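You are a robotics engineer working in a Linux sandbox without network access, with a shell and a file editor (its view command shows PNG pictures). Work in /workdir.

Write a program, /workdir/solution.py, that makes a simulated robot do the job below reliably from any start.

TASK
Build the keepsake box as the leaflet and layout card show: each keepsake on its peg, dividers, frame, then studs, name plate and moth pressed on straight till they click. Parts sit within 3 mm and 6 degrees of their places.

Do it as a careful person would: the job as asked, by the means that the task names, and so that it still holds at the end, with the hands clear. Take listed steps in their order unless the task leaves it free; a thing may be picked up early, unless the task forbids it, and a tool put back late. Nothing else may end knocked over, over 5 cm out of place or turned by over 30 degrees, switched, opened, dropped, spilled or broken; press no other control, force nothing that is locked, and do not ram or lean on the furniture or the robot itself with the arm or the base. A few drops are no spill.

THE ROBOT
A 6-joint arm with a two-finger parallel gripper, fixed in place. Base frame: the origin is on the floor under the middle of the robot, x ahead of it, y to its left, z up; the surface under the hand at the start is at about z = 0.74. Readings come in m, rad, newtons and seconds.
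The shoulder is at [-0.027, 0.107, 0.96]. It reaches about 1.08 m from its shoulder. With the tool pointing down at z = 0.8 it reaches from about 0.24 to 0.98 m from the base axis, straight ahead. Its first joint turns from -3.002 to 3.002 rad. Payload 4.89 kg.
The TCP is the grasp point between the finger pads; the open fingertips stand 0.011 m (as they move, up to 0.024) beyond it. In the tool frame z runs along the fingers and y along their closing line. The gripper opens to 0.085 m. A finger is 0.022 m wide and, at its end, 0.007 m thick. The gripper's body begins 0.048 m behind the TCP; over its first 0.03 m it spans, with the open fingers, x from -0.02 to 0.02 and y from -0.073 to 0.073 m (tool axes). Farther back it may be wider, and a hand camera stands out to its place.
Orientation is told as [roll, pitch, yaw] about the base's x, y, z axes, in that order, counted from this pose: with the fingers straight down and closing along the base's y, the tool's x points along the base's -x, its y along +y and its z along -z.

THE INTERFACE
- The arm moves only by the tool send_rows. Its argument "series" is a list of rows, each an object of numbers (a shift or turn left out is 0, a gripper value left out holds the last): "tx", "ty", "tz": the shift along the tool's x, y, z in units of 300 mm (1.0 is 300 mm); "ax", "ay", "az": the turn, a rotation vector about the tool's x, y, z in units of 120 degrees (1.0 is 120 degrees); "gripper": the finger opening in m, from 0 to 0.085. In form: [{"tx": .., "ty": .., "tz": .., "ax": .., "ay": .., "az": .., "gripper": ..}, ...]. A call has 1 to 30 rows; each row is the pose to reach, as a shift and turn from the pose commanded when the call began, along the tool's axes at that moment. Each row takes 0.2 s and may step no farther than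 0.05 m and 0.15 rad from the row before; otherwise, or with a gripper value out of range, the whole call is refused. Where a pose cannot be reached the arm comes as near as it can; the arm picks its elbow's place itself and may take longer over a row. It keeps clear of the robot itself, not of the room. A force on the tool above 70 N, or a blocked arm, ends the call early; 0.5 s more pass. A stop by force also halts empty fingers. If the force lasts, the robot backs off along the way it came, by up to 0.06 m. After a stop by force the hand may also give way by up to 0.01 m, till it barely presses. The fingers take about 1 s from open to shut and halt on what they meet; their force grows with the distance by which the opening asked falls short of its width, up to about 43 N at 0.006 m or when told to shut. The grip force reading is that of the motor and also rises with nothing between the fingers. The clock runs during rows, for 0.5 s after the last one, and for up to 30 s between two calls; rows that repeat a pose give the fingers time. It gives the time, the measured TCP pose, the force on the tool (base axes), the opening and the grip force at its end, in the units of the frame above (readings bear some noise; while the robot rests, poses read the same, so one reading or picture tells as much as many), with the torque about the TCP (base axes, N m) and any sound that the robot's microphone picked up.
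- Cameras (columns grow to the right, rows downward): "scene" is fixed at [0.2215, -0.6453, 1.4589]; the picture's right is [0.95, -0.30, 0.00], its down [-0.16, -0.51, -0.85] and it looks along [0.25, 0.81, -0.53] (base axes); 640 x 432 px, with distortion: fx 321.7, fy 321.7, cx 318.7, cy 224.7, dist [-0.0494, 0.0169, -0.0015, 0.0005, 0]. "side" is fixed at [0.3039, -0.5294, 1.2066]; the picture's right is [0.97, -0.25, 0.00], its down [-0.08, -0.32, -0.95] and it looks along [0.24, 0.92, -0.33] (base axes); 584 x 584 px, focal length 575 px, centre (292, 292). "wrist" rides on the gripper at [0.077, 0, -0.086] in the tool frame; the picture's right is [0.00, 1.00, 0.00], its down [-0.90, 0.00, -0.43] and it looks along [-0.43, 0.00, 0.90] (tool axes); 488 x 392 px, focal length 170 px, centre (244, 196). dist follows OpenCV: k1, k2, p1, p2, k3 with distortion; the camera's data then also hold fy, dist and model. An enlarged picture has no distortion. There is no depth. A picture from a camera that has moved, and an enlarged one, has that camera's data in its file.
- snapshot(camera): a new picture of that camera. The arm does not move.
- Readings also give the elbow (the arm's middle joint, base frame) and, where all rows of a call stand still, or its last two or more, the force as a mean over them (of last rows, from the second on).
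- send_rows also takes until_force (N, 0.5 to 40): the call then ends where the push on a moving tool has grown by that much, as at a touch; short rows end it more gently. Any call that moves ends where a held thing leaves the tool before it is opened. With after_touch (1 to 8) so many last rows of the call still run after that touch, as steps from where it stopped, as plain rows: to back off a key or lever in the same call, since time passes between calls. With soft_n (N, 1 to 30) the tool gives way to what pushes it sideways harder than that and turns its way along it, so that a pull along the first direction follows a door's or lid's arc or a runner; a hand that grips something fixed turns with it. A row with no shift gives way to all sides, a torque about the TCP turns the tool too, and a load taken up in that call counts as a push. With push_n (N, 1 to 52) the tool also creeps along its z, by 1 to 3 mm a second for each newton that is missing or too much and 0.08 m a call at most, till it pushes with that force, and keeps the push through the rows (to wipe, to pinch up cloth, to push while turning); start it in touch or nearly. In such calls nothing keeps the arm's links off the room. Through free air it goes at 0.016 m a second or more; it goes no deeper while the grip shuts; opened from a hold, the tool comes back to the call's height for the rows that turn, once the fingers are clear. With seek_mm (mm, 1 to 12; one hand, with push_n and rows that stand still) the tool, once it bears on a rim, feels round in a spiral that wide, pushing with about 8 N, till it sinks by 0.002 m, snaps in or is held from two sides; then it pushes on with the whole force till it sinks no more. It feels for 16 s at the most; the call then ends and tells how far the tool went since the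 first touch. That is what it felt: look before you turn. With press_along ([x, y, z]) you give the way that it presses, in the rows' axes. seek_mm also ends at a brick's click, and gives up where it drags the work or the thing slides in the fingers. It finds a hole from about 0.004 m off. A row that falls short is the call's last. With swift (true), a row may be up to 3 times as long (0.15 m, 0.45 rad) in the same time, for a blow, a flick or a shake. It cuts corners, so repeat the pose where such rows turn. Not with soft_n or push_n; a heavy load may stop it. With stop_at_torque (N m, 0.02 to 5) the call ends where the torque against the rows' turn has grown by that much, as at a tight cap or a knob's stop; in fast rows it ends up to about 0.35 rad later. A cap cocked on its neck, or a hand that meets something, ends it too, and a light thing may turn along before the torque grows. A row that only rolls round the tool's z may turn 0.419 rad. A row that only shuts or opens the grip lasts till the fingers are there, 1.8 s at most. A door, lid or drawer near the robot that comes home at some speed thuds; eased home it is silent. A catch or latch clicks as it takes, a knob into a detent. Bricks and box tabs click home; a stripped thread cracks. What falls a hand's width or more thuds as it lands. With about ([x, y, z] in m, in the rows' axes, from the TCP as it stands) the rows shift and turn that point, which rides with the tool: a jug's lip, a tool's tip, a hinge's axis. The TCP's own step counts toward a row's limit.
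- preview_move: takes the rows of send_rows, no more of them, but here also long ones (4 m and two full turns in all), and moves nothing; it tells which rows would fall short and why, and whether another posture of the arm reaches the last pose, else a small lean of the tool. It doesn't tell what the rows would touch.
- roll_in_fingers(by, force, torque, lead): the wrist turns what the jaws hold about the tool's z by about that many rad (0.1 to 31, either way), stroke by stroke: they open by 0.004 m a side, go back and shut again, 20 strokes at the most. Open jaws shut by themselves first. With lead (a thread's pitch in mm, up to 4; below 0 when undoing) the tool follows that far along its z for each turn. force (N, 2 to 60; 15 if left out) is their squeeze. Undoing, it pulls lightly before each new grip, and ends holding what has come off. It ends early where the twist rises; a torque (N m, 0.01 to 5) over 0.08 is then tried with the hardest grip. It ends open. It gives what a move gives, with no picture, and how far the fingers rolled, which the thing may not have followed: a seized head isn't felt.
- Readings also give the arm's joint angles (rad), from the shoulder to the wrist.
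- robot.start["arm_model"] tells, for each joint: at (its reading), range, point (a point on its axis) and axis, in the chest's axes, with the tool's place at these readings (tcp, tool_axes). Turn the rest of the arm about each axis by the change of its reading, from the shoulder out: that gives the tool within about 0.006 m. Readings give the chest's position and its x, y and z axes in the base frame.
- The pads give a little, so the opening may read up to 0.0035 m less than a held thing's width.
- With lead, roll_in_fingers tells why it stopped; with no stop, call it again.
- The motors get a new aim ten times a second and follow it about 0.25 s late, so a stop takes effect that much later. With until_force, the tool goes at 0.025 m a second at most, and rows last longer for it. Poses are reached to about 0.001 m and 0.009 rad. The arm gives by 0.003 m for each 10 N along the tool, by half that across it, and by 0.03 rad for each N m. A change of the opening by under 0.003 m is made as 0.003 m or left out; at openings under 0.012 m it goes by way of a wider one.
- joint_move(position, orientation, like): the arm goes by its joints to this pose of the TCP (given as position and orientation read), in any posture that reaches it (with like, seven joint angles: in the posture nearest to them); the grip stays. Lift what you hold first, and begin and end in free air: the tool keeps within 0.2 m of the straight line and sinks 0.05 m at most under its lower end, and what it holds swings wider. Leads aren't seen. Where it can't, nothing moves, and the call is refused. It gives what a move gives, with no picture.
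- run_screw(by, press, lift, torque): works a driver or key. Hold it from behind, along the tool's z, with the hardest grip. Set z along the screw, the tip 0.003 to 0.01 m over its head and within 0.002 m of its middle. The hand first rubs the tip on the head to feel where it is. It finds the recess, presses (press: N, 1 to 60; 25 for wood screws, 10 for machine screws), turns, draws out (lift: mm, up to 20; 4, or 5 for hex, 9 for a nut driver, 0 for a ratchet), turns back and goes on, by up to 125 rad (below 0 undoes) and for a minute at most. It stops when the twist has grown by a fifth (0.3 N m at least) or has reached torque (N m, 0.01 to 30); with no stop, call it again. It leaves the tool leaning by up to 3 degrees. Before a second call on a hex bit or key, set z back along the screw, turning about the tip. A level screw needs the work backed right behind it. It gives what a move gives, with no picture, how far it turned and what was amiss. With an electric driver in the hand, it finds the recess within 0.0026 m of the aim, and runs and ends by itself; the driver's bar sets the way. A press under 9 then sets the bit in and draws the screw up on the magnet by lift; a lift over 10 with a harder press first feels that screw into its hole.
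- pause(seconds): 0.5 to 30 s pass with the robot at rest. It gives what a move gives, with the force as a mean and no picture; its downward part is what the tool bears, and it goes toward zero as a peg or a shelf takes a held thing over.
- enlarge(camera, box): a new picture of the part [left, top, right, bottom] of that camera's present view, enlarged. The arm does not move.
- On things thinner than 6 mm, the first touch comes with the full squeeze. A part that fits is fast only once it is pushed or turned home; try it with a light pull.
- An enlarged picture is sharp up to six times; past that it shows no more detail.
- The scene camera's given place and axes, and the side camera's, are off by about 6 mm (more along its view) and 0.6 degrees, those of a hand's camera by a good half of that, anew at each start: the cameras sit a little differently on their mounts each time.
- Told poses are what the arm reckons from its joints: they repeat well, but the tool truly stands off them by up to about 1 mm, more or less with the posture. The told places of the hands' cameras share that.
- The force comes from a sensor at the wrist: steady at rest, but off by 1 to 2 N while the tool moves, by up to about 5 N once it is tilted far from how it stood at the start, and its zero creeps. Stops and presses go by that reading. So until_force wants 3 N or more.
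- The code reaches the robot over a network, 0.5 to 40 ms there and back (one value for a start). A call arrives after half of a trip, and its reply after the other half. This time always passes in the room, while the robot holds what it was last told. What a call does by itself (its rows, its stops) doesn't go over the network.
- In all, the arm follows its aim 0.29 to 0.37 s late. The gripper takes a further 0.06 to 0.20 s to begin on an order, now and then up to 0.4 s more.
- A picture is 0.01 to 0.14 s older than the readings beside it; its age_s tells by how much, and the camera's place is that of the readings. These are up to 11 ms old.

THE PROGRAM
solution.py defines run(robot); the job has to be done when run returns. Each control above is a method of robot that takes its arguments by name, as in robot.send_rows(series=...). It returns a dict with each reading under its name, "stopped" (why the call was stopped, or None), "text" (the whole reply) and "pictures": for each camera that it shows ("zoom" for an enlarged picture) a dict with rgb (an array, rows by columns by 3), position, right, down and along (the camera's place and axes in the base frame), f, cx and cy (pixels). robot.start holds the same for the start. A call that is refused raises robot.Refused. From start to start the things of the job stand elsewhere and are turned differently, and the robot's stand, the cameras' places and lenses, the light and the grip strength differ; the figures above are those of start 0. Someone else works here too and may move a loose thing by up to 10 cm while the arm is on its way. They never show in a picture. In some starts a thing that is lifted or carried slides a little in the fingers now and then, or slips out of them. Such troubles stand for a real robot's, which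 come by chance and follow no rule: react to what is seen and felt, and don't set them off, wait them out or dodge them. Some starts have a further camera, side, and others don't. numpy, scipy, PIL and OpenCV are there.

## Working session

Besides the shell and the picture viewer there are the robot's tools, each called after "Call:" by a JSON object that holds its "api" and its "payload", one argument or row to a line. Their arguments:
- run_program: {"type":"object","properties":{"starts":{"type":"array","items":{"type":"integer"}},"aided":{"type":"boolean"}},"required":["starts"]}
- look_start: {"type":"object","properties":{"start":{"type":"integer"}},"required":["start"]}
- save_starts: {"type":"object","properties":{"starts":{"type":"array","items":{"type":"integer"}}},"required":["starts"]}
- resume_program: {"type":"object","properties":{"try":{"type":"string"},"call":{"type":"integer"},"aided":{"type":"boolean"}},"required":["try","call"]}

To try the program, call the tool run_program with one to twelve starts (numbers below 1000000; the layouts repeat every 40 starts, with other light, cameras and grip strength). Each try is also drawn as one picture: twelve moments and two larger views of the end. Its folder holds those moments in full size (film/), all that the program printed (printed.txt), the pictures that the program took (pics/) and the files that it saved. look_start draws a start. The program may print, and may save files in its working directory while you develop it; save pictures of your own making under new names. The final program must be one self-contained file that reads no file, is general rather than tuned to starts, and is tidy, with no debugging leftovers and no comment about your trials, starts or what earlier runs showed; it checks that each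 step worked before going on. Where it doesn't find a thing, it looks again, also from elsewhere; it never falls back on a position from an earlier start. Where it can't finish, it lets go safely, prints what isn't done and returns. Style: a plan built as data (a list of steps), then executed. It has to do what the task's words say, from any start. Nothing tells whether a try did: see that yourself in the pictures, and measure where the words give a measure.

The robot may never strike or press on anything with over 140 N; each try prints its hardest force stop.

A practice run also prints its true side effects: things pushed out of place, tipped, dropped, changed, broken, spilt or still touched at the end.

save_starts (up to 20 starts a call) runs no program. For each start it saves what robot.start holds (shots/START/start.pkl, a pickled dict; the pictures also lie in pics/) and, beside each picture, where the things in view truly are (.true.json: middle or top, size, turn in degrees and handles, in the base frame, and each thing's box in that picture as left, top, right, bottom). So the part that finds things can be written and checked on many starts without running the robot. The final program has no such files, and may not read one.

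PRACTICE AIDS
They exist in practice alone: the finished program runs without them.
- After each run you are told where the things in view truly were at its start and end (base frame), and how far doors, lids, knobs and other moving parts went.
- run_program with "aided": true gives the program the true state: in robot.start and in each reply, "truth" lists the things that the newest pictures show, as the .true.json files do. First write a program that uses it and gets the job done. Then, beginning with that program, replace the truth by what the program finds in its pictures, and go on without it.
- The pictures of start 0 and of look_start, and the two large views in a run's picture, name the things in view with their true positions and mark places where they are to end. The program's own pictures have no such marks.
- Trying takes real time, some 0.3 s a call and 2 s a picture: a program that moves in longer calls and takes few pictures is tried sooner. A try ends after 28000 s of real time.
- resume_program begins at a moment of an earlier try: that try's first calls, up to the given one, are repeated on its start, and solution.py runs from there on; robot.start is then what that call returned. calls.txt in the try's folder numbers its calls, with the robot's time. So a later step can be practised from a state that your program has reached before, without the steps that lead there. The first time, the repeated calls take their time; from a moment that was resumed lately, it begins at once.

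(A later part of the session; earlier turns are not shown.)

```bash
cd /workdir && cat dev/p2_box.py dev/p3_table.py
```

```text
# ---------------------------------------------------------------- fitting shapes to pictures

class Wire:
    """Straight edges of a thing, each as (from, to, outward direction)."""

    def __init__(self, lines, key=None, pitch=4.0):
        self.key = key
        rows = []
        for a, b, out in lines:
            a, b = np.array(a, float), np.array(b, float)
            count = max(3, int(np.linalg.norm(b - a) / pitch))
            rows += [(a + (b - a) * t, unit(b - a), out) for t in (np.arange(count) + 0.5) / count]
        self.points, self.tangents, self.outward = np.array(rows, float).transpose(1, 0, 2)

    def outline(self, view, pose):
        """Points on its edges, and their outward normals in the picture."""
        uv = view.project(pose @ self.points)
        along = unit(view.project(pose @ (self.points + 0.1 * self.tangents)) - uv)
        normals = along[:, ::-1] * (1, -1)
        outward = view.project(pose @ (self.points + 0.1 * self.outward)) - uv
        return self.points, normals * np.sign((normals * outward).sum(1, keepdims=True))


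class Body:
    """A thing made of convex pieces, each given by its corners."""

    def __init__(self, pieces, key=None, pitch=1.0, above=-1.0):
        self.pieces, self.key, self.pitch, self.above = [np.array(p, float) for p in pieces], key, pitch, above
        self.points = np.vstack(self.pieces)

    def hulls(self, view, pose):
        for piece in self.pieces:
            uv = np.clip(view.project(pose @ piece), -3e3, 3e3).astype(np.float32)
            ring = cv2.convexHull(uv, returnPoints=False)[:, 0]
            yield piece[ring], uv[ring]

    def mask(self, view, pose):
        mask = np.zeros(view.open.shape, np.uint8)
        for _, uv in self.hulls(view, pose):
            cv2.fillConvexPoly(mask, np.round(uv * 8).astype(np.int32), 1, shift=3)
        return mask

    def outline(self, view, pose):
        """Points on its silhouette, and their outward normals in the picture."""
        points, normals = [], []
        for corners, uv in self.hulls(view, pose):
            sides = np.roll(uv, -1, 0) - uv
            run = np.r_[0, np.cumsum(np.linalg.norm(sides, axis=1))]
            at = np.arange(0, run[-1], self.pitch * view.scale(pose.p))
            i = np.searchsorted(run, at, "right") - 1
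            t = ((at - run[i]) / (run[i + 1] - run[i]))[:, None]
            points.append(corners[i] * (1 - t) + np.roll(corners, -1, 0)[i] * t)
            normals.append(unit(sides[i])[:, ::-1] * (1, -1))
        points, normals = np.vstack(points), np.vstack(normals)
        outer = view.sample(view.project(pose @ points) + 1.6 * normals, self.mask(view, pose)) == 0
        outer &= points[:, 2] > self.above
        return points[outer], normals[outer]


def rectangle(hx, hy, z, sign=1, trim=0.0):
    """A level rectangle's sides; with sign -1 the thing lies outside it."""
    return ([((trim - hx, s * hy, z), (hx - trim, s * hy, z), sign * s * Y) for s in (-1, 1)] +
            [((s * hx, trim - hy, z), (s * hx, hy - trim, z), sign * s * X) for s in (-1, 1)])


def prism(plan, zs):
    return [(x, y, z) for x, y in plan for z in zs]


def lathe(profile, **options):
    """A round body from its (radius, height) pairs."""
    circle = np.array([level(a) for a in np.arange(48) * np.pi / 24])
    rings = [r * circle + z * Z for r, z in profile]
    return Body([np.vstack(pair) for pair in zip(rings, rings[1:])], **options)


def nudged(pose, change):
    """The pose shifted by change[:3] and turned about itself by change[3:] in hundredths."""
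    return Pose(pose.p + change[:3], turn(change[3:] / 100) @ pose.R)


class Match:
    """The edges that one view shows near a shape's outline."""

    def __init__(self, view, shape, pose, reach):
        points, normals = shape.outline(view, pose)
        self.view, self.scale = view, view.scale(pose.p)
        edges, seen, good = view.edges(view.project(pose @ points), normals,
                                       max(reach * self.scale, 1.5), shape.key)
        self.points, self.normals, self.edges = points[good], normals[good], edges[good]
        self.seen = seen.sum()

    def misses(self, pose):
        """How far the edges lie outside the outline, in mm."""
        return ((self.edges - self.view.project(pose @ self.points)) * self.normals).sum(1) / self.scale


def solve(misses, count, scale):
    """Gauss-Newton steps from zero in which misses well over the scale count little."""
    x = np.zeros(count)
    base = misses(x)
    slopes = np.array([misses(0.01 * e) - base for e in np.eye(count)]).T / 0.01
    for soft in (4, 2, 1, 1, 1):
        weighted = slopes.T / (1 + (base / (soft * scale)) ** 2)
        x -= np.linalg.solve(weighted @ slopes + 0.02 * np.eye(count), weighted @ base + 0.02 * x)
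        base = misses(x)
    return x


def fit(views, shape, pose, freedom, reaches):
    """Lays the shape's outline on the edges in the views. `freedom` holds the changes
    allowed, one a row. Gives the pose and the share of the visible outline that fits."""
    for reach in reaches:
        matches = [Match(view, shape, pose, reach) for view in views]
        if sum(len(m.points) for m in matches) < 8:
            return pose, 0.0
        change = solve(lambda x: np.concatenate([m.misses(nudged(pose, x @ freedom)) for m in matches]),
                       len(freedom), reach / 5)
        pose = nudged(pose, change @ freedom)
    close = sum((np.abs(m.misses(pose)) < max(0.5, 0.7 / m.scale)).sum() for m in matches)
    return pose, close / sum(m.seen for m in matches)


def best_fit(views, shape, poses, freedom, reaches):
    return max((fit(views, shape, pose, freedom, reaches) for pose in poses), key=lambda found: found[1])


def fine_fit(view, shape, pose, freedom, spread=2):
    """Fits from several starts along the line of sight, where inner edges could mislead."""
    ahead = level(bearing(pose.p - view.pose.p))
    return best_fit([view], shape, [pose + k * ahead for k in sorted(range(-spread, spread + 1), key=abs)],
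                    freedom, (1.2, 0.7, 0.7))


def around(pose, step):
    return [pose + pose.R @ (x, y, 0) for x, y in product((0, -step, step), repeat=2)]


FREE = np.eye(6)
SLIDE, SLIDE_AND_TURN, STAY_LEVEL = FREE[:2], FREE[[0, 1, 5]], FREE[[0, 1, 2, 5]]


def spot(sheet, feature, pattern, reach, yaws):
    """Where on the sheet the feature looks most like pattern(x, y), which is nan where
    it does not matter. Gives that pose and the likeness."""
    n = int(reach / sheet.cell)
    x, y = np.meshgrid(*[np.arange(-n, n + 1) * sheet.cell] * 2)
    feature = cv2.copyMakeBorder(feature.astype(np.float32), n, n, n, n, cv2.BORDER_REPLICATE)
    best = (sheet.pose, -1.0)
    for yaw in yaws:
        wanted = pattern(x * np.cos(yaw) + y * np.sin(yaw), y * np.cos(yaw) - x * np.sin(yaw))
        known = np.isfinite(wanted).astype(np.float32)
        wanted = np.nan_to_num(wanted - np.nanmean(wanted)).astype(np.float32)
        total, square, common = (cv2.matchTemplate(a, b, cv2.TM_CCORR)
                                 for a, b in ((feature, known), (feature ** 2, known), (feature, wanted)))
        spread = np.maximum(square - total ** 2 / known.sum(), 0) + 0.05 * feature.var() * known.sum()
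        _, score, _, (column, row) = cv2.minMaxLoc(common / np.sqrt(spread * (wanted ** 2).sum()))
        if score > best[1]:
            best = (flat(sheet.point(np.array(column), np.array(row)), sheet.pose.yaw + yaw), score)
    return best


# ---------------------------------------------------------------- the box

TABLE = 740.0
FLOOR, RIM, PEG_TOP, FRAME_TOP, PIN_TOP = 6.0, 37.5, 14.5, 49.5, 57.5
BOX_RIM = Wire(rectangle(111, 91, RIM, trim=4) + rectangle(95, 75, RIM, sign=-1, trim=4), key=(0, 0, 1))
BOX_CORNERS = block((-124, 124), (-104, 104), (RIM, RIM)).corners()
PINS = list(product((-100, 0, 100), (-80, 80)))
PEGS = list(product((-64, 0, 64), (-51, 0, 51)))
BOX_WALLS = ([block((-111, 111), (s * 75, s * 91), (0, RIM)) for s in (-1, 1)] +
             [block((s * 95, s * 111), (-91, 91), (0, RIM)) for s in (-1, 1)])
BOX_BLOCKS = (BOX_WALLS + [block((-111, 111), (-91, 91), (0, FLOOR))] +
              [block((-61, 61), (s * 91, s * 105), (0, 9)) for s in (-1, 1)] +
              [block((s * 111, s * 125), (-41, 41), (0, 9)) for s in (-1, 1)] +
              [post(x, y, 2.5, (RIM, PIN_TOP)) for x, y in PINS] +
              [post(x, y, 2.5, (FLOOR, PEG_TOP)) for x, y in PEGS])
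PEG = lathe([(2.5, -8.5), (2.5, -1.5), (1.5, 0)], key=(0, 0, -1), pitch=0.4, above=-7)
PIN = lathe([(2.5, -8.5), (2.5, -1.5), (1.5, 0)], key=(1, 0, -1), pitch=0.4, above=-6)
HIGH = 410.0


def rim_pattern(x, y):
    out = np.maximum(np.abs(x) - 111, np.abs(y) - 91)
    return np.where(out < 25, np.interp(out, (-22, -14, -2, 2), (0.6, 1, 1, 0)), np.nan)


def spot_box(view):
    """The best match for the box's white rim in a view, and the likeness."""
    sheet = Sheet(Pose((*view.pose.p[:2], TABLE + RIM)), (1000, 1000), 4.0)
    colours, shown = sheet.draw(view)
    pale = np.sqrt(colours.min(2))
    rim, score = spot(sheet, np.where(shown, pale, np.median(pale[shown])), rim_pattern, 170,
                      np.arange(0, 180, 3) * DEG)
    return rim.at_height(TABLE), score


def find_box(hand, eye):
    """Looks down from high up, farther and farther to the sides, till it sees the box."""
    start = bearing(hand.pose.p)
    hand.move(hand.pose.at_height(max(hand.pose.p[2], TABLE + HIGH + CAMERA.p[2])))
    for radius, swing in product((600, 480), (0, -25, 25, -50, 50, -75, 75)):
        way = start + swing * DEG
        hand.move(camera_at(radius * level(way) + (TABLE + HIGH) * Z, tool_axes(way)))
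        box, score = spot_box(eye.wide())
        if score > 0.5:
            box, share = best_fit([eye.close(box @ BOX_CORNERS)], BOX_RIM, around(box, 6), STAY_LEVEL, (7, 4, 2))
            if share > 0.6:
                return flat((*box.p[:2], TABLE), box.yaw + np.pi * (box.R[:, 1] @ box.p < 0))
    raise Trouble("the box was not found")


def calibrate(eye, views, box):
    """Finds how the camera sits, and the box's exact pose, from several views of the rim."""
    seen_at = [best_fit([view], BOX_RIM, around(box, 8), STAY_LEVEL, (7, 4, 2))[0] for view in views]
    for reach in (2.5, 1.5, 1.0):
        matches = [Match(view, BOX_RIM, pose, reach) for view, pose in zip(views, seen_at)]
        error = eye.error

        def misses(x):
            eye.error = nudged(error, x[:6])
            trial = nudged(box, x[6:10] @ STAY_LEVEL)
            return np.concatenate([m.misses(trial) - x[10] for m in matches])

        x = solve(misses, 11, reach ** 2 / 5)
        eye.error, box = nudged(error, x[:6]), nudged(box, x[6:10] @ STAY_LEVEL)
        seen_at = [box] * len(views)
    return box


# ---------------------------------------------------------------- telling things from the table

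BOARD_SLOPE = 64 * DEG
RACK_SLOTS = np.array([-52.5, -17.5, 17.5, 52.5])


def tones(rgb):
    """Colours as brightness, warmth and greenness; a change of light only adds to them."""
    r, g, b = np.moveaxis(np.log(np.asarray(rgb, np.float32) + 6), -1, 0)
    return np.stack([(r + g + b) / 3, r - b, g - (r + b) / 2], -1)


def disc(radius):
    return cv2.getStructuringElement(cv2.MORPH_ELLIPSE, (2 * int(radius) + 1,) * 2)


def against_table(colours, shown, table_tone, cell):
    """The tones counted from those of the bare table nearby, and where they stand out."""
    tone = tones(colours)
    bare = shown & (np.linalg.norm(tone[..., 1:] - table_tone[1:], axis=2) < 0.11)
    if bare.sum() < 100:
        return tone - table_tone, shown
    ground = np.median(tone[bare], axis=0)
    bare &= np.abs(tone[..., 0] - ground[0]) < 0.5
    for width in (40, 14):
        size = tuple(max(2, int(n * cell / 4)) for n in bare.shape[::-1])
        sums = np.dstack([(tone - ground) * bare[..., None], bare]).astype(np.float32)
        sums = cv2.GaussianBlur(cv2.resize(sums, size, interpolation=cv2.INTER_AREA), (0, 0), width / 4)
        sums = cv2.resize(sums, bare.shape[::-1])
        ground = ground + sums[..., :3] / (sums[..., 3:] + 0.02)
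        differs = tone - ground
        hue = np.linalg.norm(differs[..., 1:], axis=2)
        bare = shown & (hue < 0.09) & (differs[..., 0] < 0.18) & (differs[..., 0] > -0.3)
    return differs, shown & ((hue > 0.13) | (differs[..., 0] > 0.2) | (differs[..., 0] < -0.45))


@dataclass(eq=False)
class Blob:
    """A small thing seen on the table, not yet named."""
    pose: Pose
    size: np.ndarray
    area: float
    tone: np.ndarray
    slant: float
    is_not: set = field(default_factory=set)

    def block(self):
        half = np.maximum(self.size / 2, 10)
        return Block(self.pose, np.r_[half, 19], 0.8 * half.min())


def find_blobs(view, sheet, differs, stands_out, usable):
    """The small patches that stand out and lie well inside the usable part of the sheet."""
    mask = cv2.morphologyEx(stands_out.astype(np.uint8), cv2.MORPH_CLOSE, disc(2.5 / sheet.cell))
    mask = cv2.morphologyEx(mask, cv2.MORPH_OPEN, disc(2 / sheet.cell))
    inside = cv2.erode(usable.astype(np.uint8), disc(2), borderValue=0)
    blobs = []
    for contour in cv2.findContours(mask, cv2.RETR_EXTERNAL, cv2.CHAIN_APPROX_NONE)[0]:
        area = cv2.contourArea(contour) * sheet.cell ** 2
        if not 60 < area < 2200 or not inside[contour[:, 0, 1], contour[:, 0, 0]].all():
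            continue
        patch = cv2.drawContours(np.zeros_like(mask), [contour], 0, 1, -1) > 0
        points = sheet.point(*np.nonzero(patch)[::-1])
        middle = points.mean(0)
        pose = flat(middle, bearing(np.linalg.eigh(np.cov(points[:, :2].T))[1][:, 1]))
        size = np.ptp(pose.inv() @ points, axis=0)[:2]
        if size[0] < 80 and size[1] > 7:
            blobs.append(Blob(pose, size, area, differs[patch].mean(0), apart(middle, view.pose.p) / (view.pose.p - middle)[2]))
    return blobs


def overview(sheet, views, table_tone):
    """Joins views: where bare table was seen, and the tones in the nearest view."""
    points = sheet.points()
    bare, nearest, joined = np.zeros(points.shape[:2], np.uint8), np.inf, 0
    for view in views:
        colours, shown = sheet.draw(view)
        differs, stands_out = against_table(colours, shown, table_tone, sheet.cell)
        bare |= cv2.morphologyEx((shown & ~stands_out).astype(np.uint8), cv2.MORPH_OPEN, disc(3))
        distance = np.linalg.norm(points - view.pose.p, axis=2) + 1e4 * ~shown
        joined = np.where((distance < nearest)[..., None], differs, joined)
        nearest = np.minimum(nearest, distance)
    _, labels, stats, _ = cv2.connectedComponentsWithStats(bare)
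    return bare & (stats[labels, cv2.CC_STAT_AREA] * sheet.cell ** 2 > 10000), joined


def find_boards(sheet, bare, differs):
    """The leaflet and the card: long straight feet of big pale things that face the robot."""
    depth = int(60 / sheet.cell)
    hides = cv2.dilate(bare, np.ones((depth, 1)), anchor=(0, 0)) == 0
    pale = cv2.dilate(differs[..., 0], np.ones((6, 1)), anchor=(0, 0)) > 0.3
    rows, columns = np.nonzero((bare[:-1] > 0) & hides[1:] & pale[1:])
    feet = sheet.point(columns, rows)
    feet = feet[np.abs((sheet.pose.inv() @ feet)[:, 1] - 150) < 150]
    boards = []
    while len(feet):
        lines = [flat(p, sheet.pose.yaw + a * DEG) for p in feet[::10] for a in range(-36, 37)]
        line = max(lines, key=lambda line: (np.abs((feet - line.p) @ line.R[:, 1]) < 3).sum())
        x, y, _ = (line.inv() @ feet).T
        run = np.sort(x[np.abs(y) < 5])
        run = max(np.split(run, 1 + np.flatnonzero(np.diff(run) > 40)), key=len)
        if len(run) * sheet.cell < 120:
            break
        feet = feet[(np.abs(y) > 12) | (x < run[0]) | (x > run[-1])]
        ends = (run[0] - 5, run[-1] + 5)
        boards += [block(ends, (0, 300), (-25, 0)).moved(line @ Pose(R=turn(BOARD_SLOPE * X))),
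                   block(ends, (0, 200), (0, 4)).moved(line)]
    return boards


def frame_pattern(x, y):
    out = np.maximum(np.abs(x) - 111, np.abs(y) - 91)
    return np.where((out < 14) & (out > -40), (out < 0) & (out > -22), np.nan)


def rack_pattern(x, y):
    slot = np.abs(y[..., None] - RACK_SLOTS).min(-1) < 4
    return np.where((np.abs(x) < 78) & (np.abs(y) < 85), np.where((np.abs(x) < 22) & (np.abs(y) < 66), 1, 0.8 * slot), np.nan)


def tealness(differs):
    return np.clip(-differs[..., 1], 0, 0.3) * (differs[..., 2] > 0.1)
```

```bash
cd /workdir && cat dev/p4_kinds.py dev/p5_bench.py dev/p6_look.py
```

```text
# ---------------------------------------------------------------- the parts

@dataclass
class Grip:
    """A way to hold a part: the tool's pose in the part's axes."""
    pose: Pose
    width: float
    play: float = 12.0
    cost: float = 0.0
    exact: bool = True
    rock: float = 0.0

    @property
    def release(self):
        """The opening that lets go."""
        return max(self.width + 6, 12)

    def tool(self, part):
        """The tool's pose for a part at this pose; a part in a slot may be rocked about its foot."""
        return part @ Pose(R=turn(self.rock * X)) @ self.pose


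def pinch(point, yaw, lean, width, inset=11.0, **options):
    """A grip in which the fingertips' edge passes through the point, `inset` from its lower end."""
    axes = tool_axes(yaw, lean)
    return Grip(Pose(point - axes @ (np.copysign(11 - inset, lean), 0, tip_length(width)), axes), width, **options)


def low_pinches(height, yaws, width, shifts=(0,), cost=0.0, exact=True):
    """Grips of a low thing, upright ones and leaning ones for reaching far."""
    for yaw, lean, shift, play in product(yaws, (0, 15, 25, 35, 45, -15, -30, -45), shifts, (12, 6)):
        inset = min(11, 2 / max(abs(np.sin(lean * DEG)), 0.01))
        point = shift * level(yaw) + (height + inset * abs(np.sin(lean * DEG))) * Z
        yield pinch(point, yaw, lean * DEG, width, inset, play=play, exact=exact and lean == 0 and shift == 0,
                    cost=cost + abs(lean) / 8 + abs(shift) / 2 + (12 - play) / 2)


@dataclass(eq=False)
class Kind:
    """A sort of part. Its origin is the middle of its underside."""
    name: str
    shape: Body
    blocks: list
    grips: list
    turns: int
    looks: tuple = ()

    @property
    def middle(self):
        return self.shape.points[:, 2].max() / 2 * Z

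    def unlikeness(self, blob):
        flank = 0.8 * np.ptp(self.shape.points, axis=0)[1:].prod()
        seen = np.r_[blob.tone, np.sqrt(max(blob.area - flank * (blob.slant - 0.3), 0.6 * blob.area))]
        return min(np.linalg.norm((seen - look) / (0.16, 0.07, 0.04, 3.0)) for look in self.looks)

    @property
    def freedom(self):
        return SLIDE if self.turns == ROUND else SLIDE_AND_TURN

    def poses_like(self, pose):
        return [pose @ flat((0, 0, 0), 2 * np.pi * k / self.turns) for k in range(self.turns)]


@dataclass(eq=False)
class Part:
    kind: Kind
    pose: Pose

    def blocks(self):
        return [b.moved(self.pose) for b in self.kind.blocks]

    def corners(self, margin=0.0):
        return np.vstack([Block(b.pose, b.half + margin).corners() for b in self.blocks()])


ROUND = 24


def round_kind(name, profile, width, looks, tips=1.5):
    blocks = [post(0, 0, max(r, s), (low, high)) for (r, low), (s, high) in zip(profile, profile[1:]) if high > low]
    yaws = np.arange(ROUND) * 2 * np.pi / ROUND
    return Kind(name, lathe(profile), blocks, list(low_pinches(tips, yaws, width, (0, -6, 6))), ROUND, looks)


def divider_kind(name, length):
    grips = []
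    for yaw, lean, shift, rock, depth in product((0, np.pi), (0, -20, 20, -35, 35), (0, -24, 24, -36, 36, -50, 50, -66, 66),
                                                 (0, -4, 4), (24, 17, 12, 8)):
        grip = pinch(np.array((shift, 0, 31 - depth)), yaw, lean * DEG, 3, play=9, rock=rock * DEG,
                     cost=abs(lean) / 6 + abs(shift) / 12 + abs(rock) + (24 - depth) / 2.5)
        near_end = (grip.pose @ CAMERA).inv() @ (31 * Z - length / 2 * level(yaw))
        grip.cost += 4 * (abs(near_end[1]) > near_end[2])
        grips.append(grip)
    slab = block((-length / 2, length / 2), (-1.5, 1.5), (0, 31))
    return Kind(name, Body([slab.corners()], key=(1, 0, -1)), [slab], grips, 2)


def frame_kind():
    rails = ([block((-111, 111), (s * 69, s * 91), (0, 12)) for s in (-1, 1)] +
             [block((s * 89, s * 111), (-91, 91), (0, 12)) for s in (-1, 1)])
    grips = []
    for side, flip, shift, lean in product(range(4), (0, np.pi), (0, -30, 30), (0, -20, 20)):
        point = flat((0, 0, 0), side * np.pi / 2) @ (shift, 100 if side % 2 else 80, 1.5 + 11 * abs(np.sin(lean * DEG)))
        grips.append(pinch(point, side * np.pi / 2 + flip, lean * DEG, 22, play=14, exact=lean == 0,
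                           cost=3 * (side % 2) + abs(shift) / 8 + abs(lean) / 8))
    top = rectangle(111, 91, 12, trim=3) + rectangle(89, 69, 12, sign=-1, trim=3)
    return Kind("frame", Wire(top, key=(-1, 1, 0.3)), rails, grips, 2)


def plate_kind():
    plan = [np.array((sx * 27, sy * 4.7)) + 4.5 * level(a)[:2] * (sx, sy)
            for sx, sy, a in product((-1, 1), (-1, 1), np.linspace(0, np.pi / 2, 5))]
    grips = [*low_pinches(1.5, (0, np.pi), 18.6, (0, -12, 12, -24, 24)),
             *low_pinches(1.5, (-np.pi / 2, np.pi / 2), 63, cost=2, exact=False)]
    return Kind("name plate", Body([prism(plan, (0, 9))], key=(1, 0, -1)), [block((-32, 32), (-9.5, 9.5), (0, 9))],
                grips, 1, [(0.17, 0.59, -0.03, 37)])


def moth_kind():
    fore = [(1, 0), (2.5, 7), (6, 11.1), (11, 14.1), (17.3, 15.7), (19.8, 13), (20, 8.1), (17.5, 3.4), (14, -0.4)]
    hind = [(1, -1), (14, -0.4), (16.3, -4.4), (16.3, -8.4), (13, -12.1), (9, -13.4), (4.5, -10.9), (1.5, -6.9)]
    wings = [prism(np.array(wing) * (s, 1), (10, 11.5)) for wing in (fore, hind) for s in (-1, 1)]
    trunk = prism([(0, -10.4), (-1.8, 0), (1.8, 0), (-1.8, 10.5), (1.8, 10.5), (0, 11.3)], (10, 13))
    hub = lathe([(6.5, 0), (6.5, 9)]).points
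    grips = [*low_pinches(1.5, (0, np.pi), 29.6),
             *low_pinches(1.5, (-np.pi / 2, np.pi / 2), 40.5, (-6, 6), cost=2, exact=False)]
    for grip in grips:
        grip.pose += 1.2 * Y
    return Kind("moth", Body(wings + [trunk, hub], key=(1, 0, -1)),
                [block((-20, 20), (-13.5, 16), (8, 13), 4), post(0, 0, 6.5, (0, 8))], grips, 1, [(-0.27, 0.86, 0.16, 31)])


REEL = round_kind("reel", [(12, 0), (12, 28)], 24, [(0.27, 0.61, -0.02, 27.5)])
THIMBLE = round_kind("thimble", [(10, 0), (10, 3), (9.2, 3.6), (8.3, 17), (7, 20.5), (4, 22.5), (0, 23)], 18.2,
                     [(0.35, 0.14, -0.01, 13), (0, 0.1, 0, 20)], tips=4)
BEAD = round_kind("bead", [(7, 0), (9.5, 2.5), (11.3, 6), (12, 10), (11.3, 14), (9.5, 17.5), (7, 20)], 23.8,
                  [(-0.1, -0.7, -0.09, 22.5)])
PAWN = round_kind("pawn", [(11, 0), (11, 8), (7, 12), (4.8, 17), (7, 18.5), (3.5, 20.5), (6, 23.5), (6, 26), (2.5, 29)],
                  22, [(-0.66, 0.1, -0.02, 19)])
FLOWER = round_kind("flower", [(8, 0), (11.3, 6), (12, 14), (8, 18), (8, 20), (4, 23)], 23.5, [(0.32, 0.36, -0.28, 23.7)])
BELL = round_kind("bell", [(12, 0), (11.5, 2), (8.8, 7), (8.3, 15), (6.5, 19.5), (2.5, 21.5), (2.5, 24.5), (4, 26), (2, 28)],
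                  17.7, [(-0.28, 0.74, 0.15, 21)], tips=6.5)
ACORN = round_kind("acorn", [(8, 0), (10.7, 3), (11, 8), (9.6, 9), (9.5, 15), (7, 22), (2, 26), (0, 27)], 21.8,
                   [(-0.28, 0.72, -0.04, 21.4)])
PULL = round_kind("pull", [(8.5, 0), (8.5, 3), (6.5, 8), (7, 12), (12, 15), (12, 21), (8, 23.5), (0, 25)], 23.5,
                  [(0.78, 0.14, -0.01, 23)])
BOBBIN = round_kind("bobbin", [(10, 0), (10, 21)], 20, [(0.2, 0.5, 0.08, 22.4)])
STUD = round_kind("stud", [(8, 0), (8, 8), (4, 10), (0, 11)], 16.1, [(0.42, 0.13, -0.01, 13.5)])
LONG, SHORT = divider_kind("long divider", 199), divider_kind("short divider", 159)
FRAME, PLATE, MOTH = frame_kind(), plate_kind(), moth_kind()
SMALL_KINDS = (REEL, THIMBLE, BEAD, PAWN, FLOWER, BELL, ACORN, PULL, BOBBIN, STUD, PLATE, MOTH)


def lettering_score(view, pose):
    """How well the name plate's lettering reads if the plate lies at this pose."""
    colours, _ = Sheet(pose @ Pose(9 * Z), (55, 9), 0.25).draw(view)
    letters = []
    for letter in "KEEPSAKES":
        canvas = np.zeros((80, 80), np.float32)
        cv2.putText(canvas, letter, (10, 65), cv2.FONT_HERSHEY_SIMPLEX, 2, 1.0, 11)
        x, y, w, h = cv2.boundingRect(canvas.astype(np.uint8))
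        letters.append(cv2.resize(canvas[y:y + h, x - 2:x + w + 2], (22 if letter == "E" else 26, 36)))
    wanted = cv2.resize(np.hstack(letters), colours.shape[1::-1])[::-1]
    return np.corrcoef(wanted.ravel(), colours[..., 2].ravel())[0, 1]


# ---------------------------------------------------------------- what stands on the table

TALLEST = 30.0


def clearance(points, blocks, enough=20.0):
    """The least distance from the points to the blocks, up to `enough`."""
    low, high = points.min(0), points.max(0)
    for b in blocks:
        extent = np.abs(b.pose.R) @ b.half + max(enough, 0)
        if (b.pose.p - extent < high).all() and (b.pose.p + extent > low).all():
            enough = min(enough, b.distance(points).min())
    return enough


BODY_POINTS = np.vstack([b.skin(12) for b in BODY_BLOCKS])


@lru_cache(maxsize=None)
def hand_points(gap):
    return np.vstack([b.skin(3.5 if b.pose.p[2] > -15 else 6) for b in finger_blocks(gap)] + [BODY_POINTS])


class Bench:
    """The box, what is built into it so far, and all else that was seen on the table."""

    def __init__(self, box, table_tone):
        self.box, self.table_tone = box, table_tone
        self.z = box.p[2]
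        self.sheet = Sheet(box @ Pose((0, 120, 0)), (1400, 800), 2.0)
        self.bare = self.rack = None
        self.boards, self.built, self.loose, self.blobs = [], [], [], []

    def fixed_blocks(self):
        blocks = self.boards + [b.moved(self.box) for b in BOX_BLOCKS]
        if self.rack:
            blocks.append(block((-23, 23), (-68, 68), (0, 17)).moved(self.rack))
        return blocks

    def blocks(self, without=None):
        parts = [part for part in self.built + self.loose if part is not without]
        return self.fixed_blocks() + [b for part in parts for b in part.blocks()] + [b.block() for b in self.blobs]

    def headroom(self, points):
        """How high the lowest of the points is over whatever is, or may be put, under or near it."""
        tops = np.vstack([b.skin(6) for b in self.blocks() if b.corners()[:, 2].max() > self.z + TALLEST])
        cells = [tuple(((p[:, :2] - self.box.p[:2]) // 6 + 200).astype(int).clip(0, 399).T) for p in (tops, points)]
        heights = np.full((400, 400), self.z + TALLEST)
        np.maximum.at(heights, cells[0], tops[:, 2])
        return (points[:, 2] - cv2.dilate(heights, disc(3))[cells[1]]).min()

    def map_out(self, views):
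        """Finds the table, the leaflet, the card, the rack and the frame in wide views."""
        self.bare, differs = overview(self.sheet, views, self.table_tone)
        self.boards = find_boards(self.sheet, self.bare, differs)
        yaws = np.arange(0, 180, 3) * DEG
        if self.rack is None:
            rack, score = spot(self.sheet, np.clip(differs[..., 1], 0, 0.6), rack_pattern, 120, yaws)
            self.rack = rack if score > 0.55 else None
        if not any(part.kind is FRAME for part in self.built):
            frame, score = spot(self.sheet, tealness(differs), frame_pattern, 165, yaws)
            self.loose = [part for part in self.loose if part.kind is not FRAME] + [Part(FRAME, frame)] * (score > 0.6)

    def scan(self, view, middle, size):
        """Renews the list of small things in the part of the table that the view shows."""
        sheet = Sheet(flat((*middle[:2], self.z + 10), self.box.yaw), size, 1.0)
        colours, shown = sheet.draw(view)
        differs, stands_out = against_table(colours, shown, self.table_tone, sheet.cell)
        known = self.fixed_blocks() + [b for part in self.loose for b in part.blocks()]
        if self.rack and not any(part.kind in (LONG, SHORT) for part in self.built + self.loose):
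            known.append(block((-102, 102), (-58, 58), (0, 37)).moved(self.rack))
        known += [b for part in self.built for b in part.blocks()]
        hidden = Body([Block(b.pose, b.half + 2.5).corners() for b in known]).mask(view, Pose())
        hidden = view.sample(view.project(sheet.points()), hidden) > 0
        found = [b for b in find_blobs(view, sheet, differs, stands_out & ~hidden, shown) if self.on_table(b.pose.p)]
        in_view = cv2.erode((shown & ~hidden).astype(np.uint8), disc(16), borderValue=0)
        for old in self.blobs[:]:
            twin = min(found, key=lambda new: apart(new.pose.p, old.pose.p), default=None)
            if twin and apart(twin.pose.p, old.pose.p) < 14:
                twin.is_not = old.is_not
                self.blobs.remove(old)
            elif sheet.value(in_view, old.pose.p):
                self.blobs.remove(old)
        self.blobs += found

    def on_table(self, point):
        """Whether bare table was seen on both sides of the point, one way or the other."""
        sides = [[any(self.sheet.value(self.bare, point + s * d * way) for d in range(12, 60, 4)) for s in (-1, 1)]
                 for way in self.box.R.T[:2]]
        return np.sum(sides) >= 2

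    def free_spots(self, near, radius):
        """Places with bare table all round, the nearest first."""
        room = cv2.distanceTransform(self.bare, cv2.DIST_L2, 3)[::10, ::10] * self.sheet.cell
        blocks = self.blocks()
        spots = [p for p in self.sheet.points()[::10, ::10][room > radius]
                 if 480 < apart(p, SHOULDER) < 860 and clearance(p[None] + 5 * Z, blocks, radius) >= radius]
        return sorted(spots, key=lambda p: apart(p, near))


# ---------------------------------------------------------------- moving about and looking

CALIBRATION_VIEWS = (((0, -40, 330), (90, 0, 0)), ((30, 0, 300), (10, 0, 22)), ((-30, 0, 300), (10, 10, -22)),
                     ((0, -30, 300), (90, -15, 0)), ((30, 0, 300), (170, 10, 22)), ((-30, 0, 300), (170, 0, -22)),
                     ((0, -20, 220), (90, 5, 0)))
TILES = ((-135, -60), (-405, -60), (-405, 200), (-135, 200), (135, 200), (405, 200), (405, -60), (135, -60))
TILE = (350, 330)


class Scout:
    """Carries the hand over the table and finds things with its camera."""

    def __init__(self, robot):
        self.hand = Hand(robot)
        self.eye = Eye(robot, self.hand)
        self.bench = None
        self.held = None

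    def travel(self, goal, gap=None):
        """Goes up, over everything on the way, and down to the goal."""
        hand = self.hand
        points = hand_points(round(max(hand.gap, gap or 0)))[::5]
        if self.held:
            points = np.vstack([points] + [b.skin(6) for b in self.held.blocks()])
        ends = [hand.aim, goal]
        for _ in range(3):
            line = path(*ends, 12)
            lack = 12 - self.bench.headroom(np.vstack([pose @ points for pose in ends[:1] + line]))
            if lack < 1:
                break
            low = min(pose.p[2] for pose in ends)
            line = [pose.at_height(low) for pose in ends[:1] + line]
            cruise = low + 12 - self.bench.headroom(np.vstack([pose @ points for pose in line]))
            ends = [within_reach(pose.at_height(max(pose.p[2], cruise))) for pose in ends]
        step = 25 if self.held else 40
        if ends[0].p[2] > hand.aim.p[2] + 1:
            hand.move(ends[0], step=step)
        hand.move(ends[1], ends[1], goal, step=step, gap=gap)

    def look_from_above(self, point, height):
        """Brings the camera to where it has a clear view of the point from about this height."""
        blocks = self.bench.blocks()
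        others = [b for b in blocks if b.distance(point + 10 * Z) > 0]
        outward = bearing(point - SHOULDER)
        choices = sorted(product(range(-150, 151, 30), (0, 15, 30), (0.3, 0.5, 0.7), (0, 50, 120)),
                         key=lambda c: abs(c[0]) / 60 + c[1] / 30 + 6 * c[2] + c[3] / 20)
        for yaw, lean, slant, higher in choices:
            way = outward + yaw * DEG
            sight = (height + higher) * (Z - slant * level(way))
            tool = camera_at(point + sight, tool_axes(way, lean * DEG))
            if (reachable(tool) and clearance(tool @ hand_points(WIDEST), blocks) >= 15
                    and clearance(point + np.linspace(12, 100, 20)[:, None] * sight / sight[2], others) > 9):
                return self.travel(tool, WIDEST)
        self.travel(within_reach(camera_at(point + HIGH * Z, tool_axes(outward))), WIDEST)

    def get_bearings(self):
        """Finds the box, and from several views of it how the camera sits."""
        hand, eye = self.hand, self.eye
        box = find_box(hand, eye)
        views = []
        for place, (yaw, lean, side) in CALIBRATION_VIEWS:
            hand.move(camera_at(box @ place, tool_axes(box.yaw + yaw * DEG, lean * DEG, side * DEG)))
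            views.append(eye.close(box @ BOX_CORNERS))
        box = calibrate(eye, views, box)
        hand.move(camera_at(box @ (0, -30, HIGH), tool_axes(box.yaw + np.pi / 2)))
        view = eye.wide()
        ring = view.project(box @ np.array(list(product(range(-150, 151, 5), (-130, 130), (0,)))))
        self.bench = Bench(box, np.median(tones(view.sample(ring)[view.sees(ring)]), axis=0))

    def survey(self):
        """Looks over the whole table, tile by tile."""
        box, wide, close = self.bench.box, [], []
        for x, y in TILES:
            self.travel(within_reach(camera_at(box @ (x, y - 30, HIGH), tool_axes(box.yaw + np.pi / 2))), WIDEST)
            wide.append(self.eye.wide())
            close.append(self.eye.close(box @ ((x, y, 0) + np.array(list(product((-1, 1), (-1, 1), (0,)))) * (*TILE, 0) / 2)))
        self.bench.map_out(wide)
        for (x, y), view in zip(TILES, close):
            self.bench.scan(view, box @ (x, y, 0), TILE)

    def look_round(self, point):
        """Looks again at what stands within a hand's length of the point."""
        self.look_from_above(point, 340)
        self.bench.scan(self.eye.near(point, 150), point, (300, 300))

    def find(self, kind):
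        """A loose part of this kind, newly measured."""
        search = {LONG: self.search_rack, SHORT: self.search_rack, FRAME: self.search_frame}.get(kind, self.search_table)
        part = search(kind)
        if part is None:
            self.survey()
            for blob in self.bench.blobs:
                blob.is_not.clear()
            part = search(kind)
        if part is None:
            raise Trouble("it was not found")
        return part

    def search_table(self, kind):
        bench = self.bench
        for _ in range(10):
            likely = [b for b in bench.blobs if kind not in b.is_not and kind.unlikeness(b) < 5]
            if not likely:
                break
            point = min(likely, key=kind.unlikeness).pose.p
            self.look_from_above(point - 10 * Z, 190)
            bench.scan(self.eye.near(point, 85), point, (170, 170))
            blob = min(bench.blobs, key=lambda b: apart(b.pose.p, point), default=None)
            if blob is None or apart(blob.pose.p, point) > 14:
                self.look_round(point - 10 * Z)
                continue
            part = recognise(self.eye.near(blob.pose.p, 42), blob, kind, bench.z)
            if part:
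                bench.blobs.remove(blob)
                bench.loose.append(part)
                return part
            blob.is_not.add(kind)
        return None

    def search_rack(self, kind):
        bench = self.bench
        if bench.rack is None:
            return None
        self.look_from_above(bench.rack.p, 260)
        view = self.eye.near(bench.rack.p + 20 * Z, 125)
        bench.scan(view, bench.rack.p, (280, 220))
        bench.loose = [part for part in bench.loose if part.kind not in (LONG, SHORT)]
        for y in RACK_SLOTS:
            seeds = [bench.rack @ Pose((0, y + aside, 5)) for aside in (0, -4, 4, -8, 8)]
            fits = {k: best_fit([view], k.shape, seeds, SLIDE_AND_TURN, (4, 2.5, 1.2)) for k in (LONG, SHORT)}
            best = max(fits, key=lambda k: fits[k][1] ** 2 * k.blocks[0].half[0])
            if fits[best][1] > 0.3:
                bench.loose.append(Part(best, fits[best][0]))
        return min((part for part in bench.loose if part.kind is kind),
                   key=lambda part: apart(part.pose.p, SHOULDER), default=None)

    def search_frame(self, kind):
        for part in self.bench.loose:
            if part.kind is kind:
                self.look_from_above(part.pose.p, 300)
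                view = self.eye.near(part.pose.p, 175)
                part.pose, share = best_fit([view], kind.shape, around(part.pose, 5), SLIDE_AND_TURN, (7, 4, 2))
                self.bench.scan(view, part.pose.p, (340, 340))
                if share > 0.5:
                    return part
        return None


def recognise(view, blob, kind, table):
    """The part that the blob is, if a close view shows it to be of this kind."""
    start, scores = blob.pose.at_height(table), {}
    for other in SMALL_KINDS:
        if other.unlikeness(blob) < 5:
            seeds = [start] if other.turns == ROUND else [start, start @ flat((0, 0, 0), np.pi)]
            pose, _ = best_fit([view], other.shape, seeds, other.freedom, (5, 3, 1.5))
            pose, share = fine_fit(view, other.shape, pose, other.freedom)
            scores[other] = (share - 0.08 * other.unlikeness(blob), pose)
    if kind not in scores or scores[kind][0] < max(0.3, max(s for s, _ in scores.values()) - 0.1):
        return None
    pose = scores[kind][1]
    if kind is PLATE:
        pose = max((pose, pose @ flat((0, 0, 0), np.pi)), key=lambda way: lettering_score(view, way))
    return Part(kind, pose)
```

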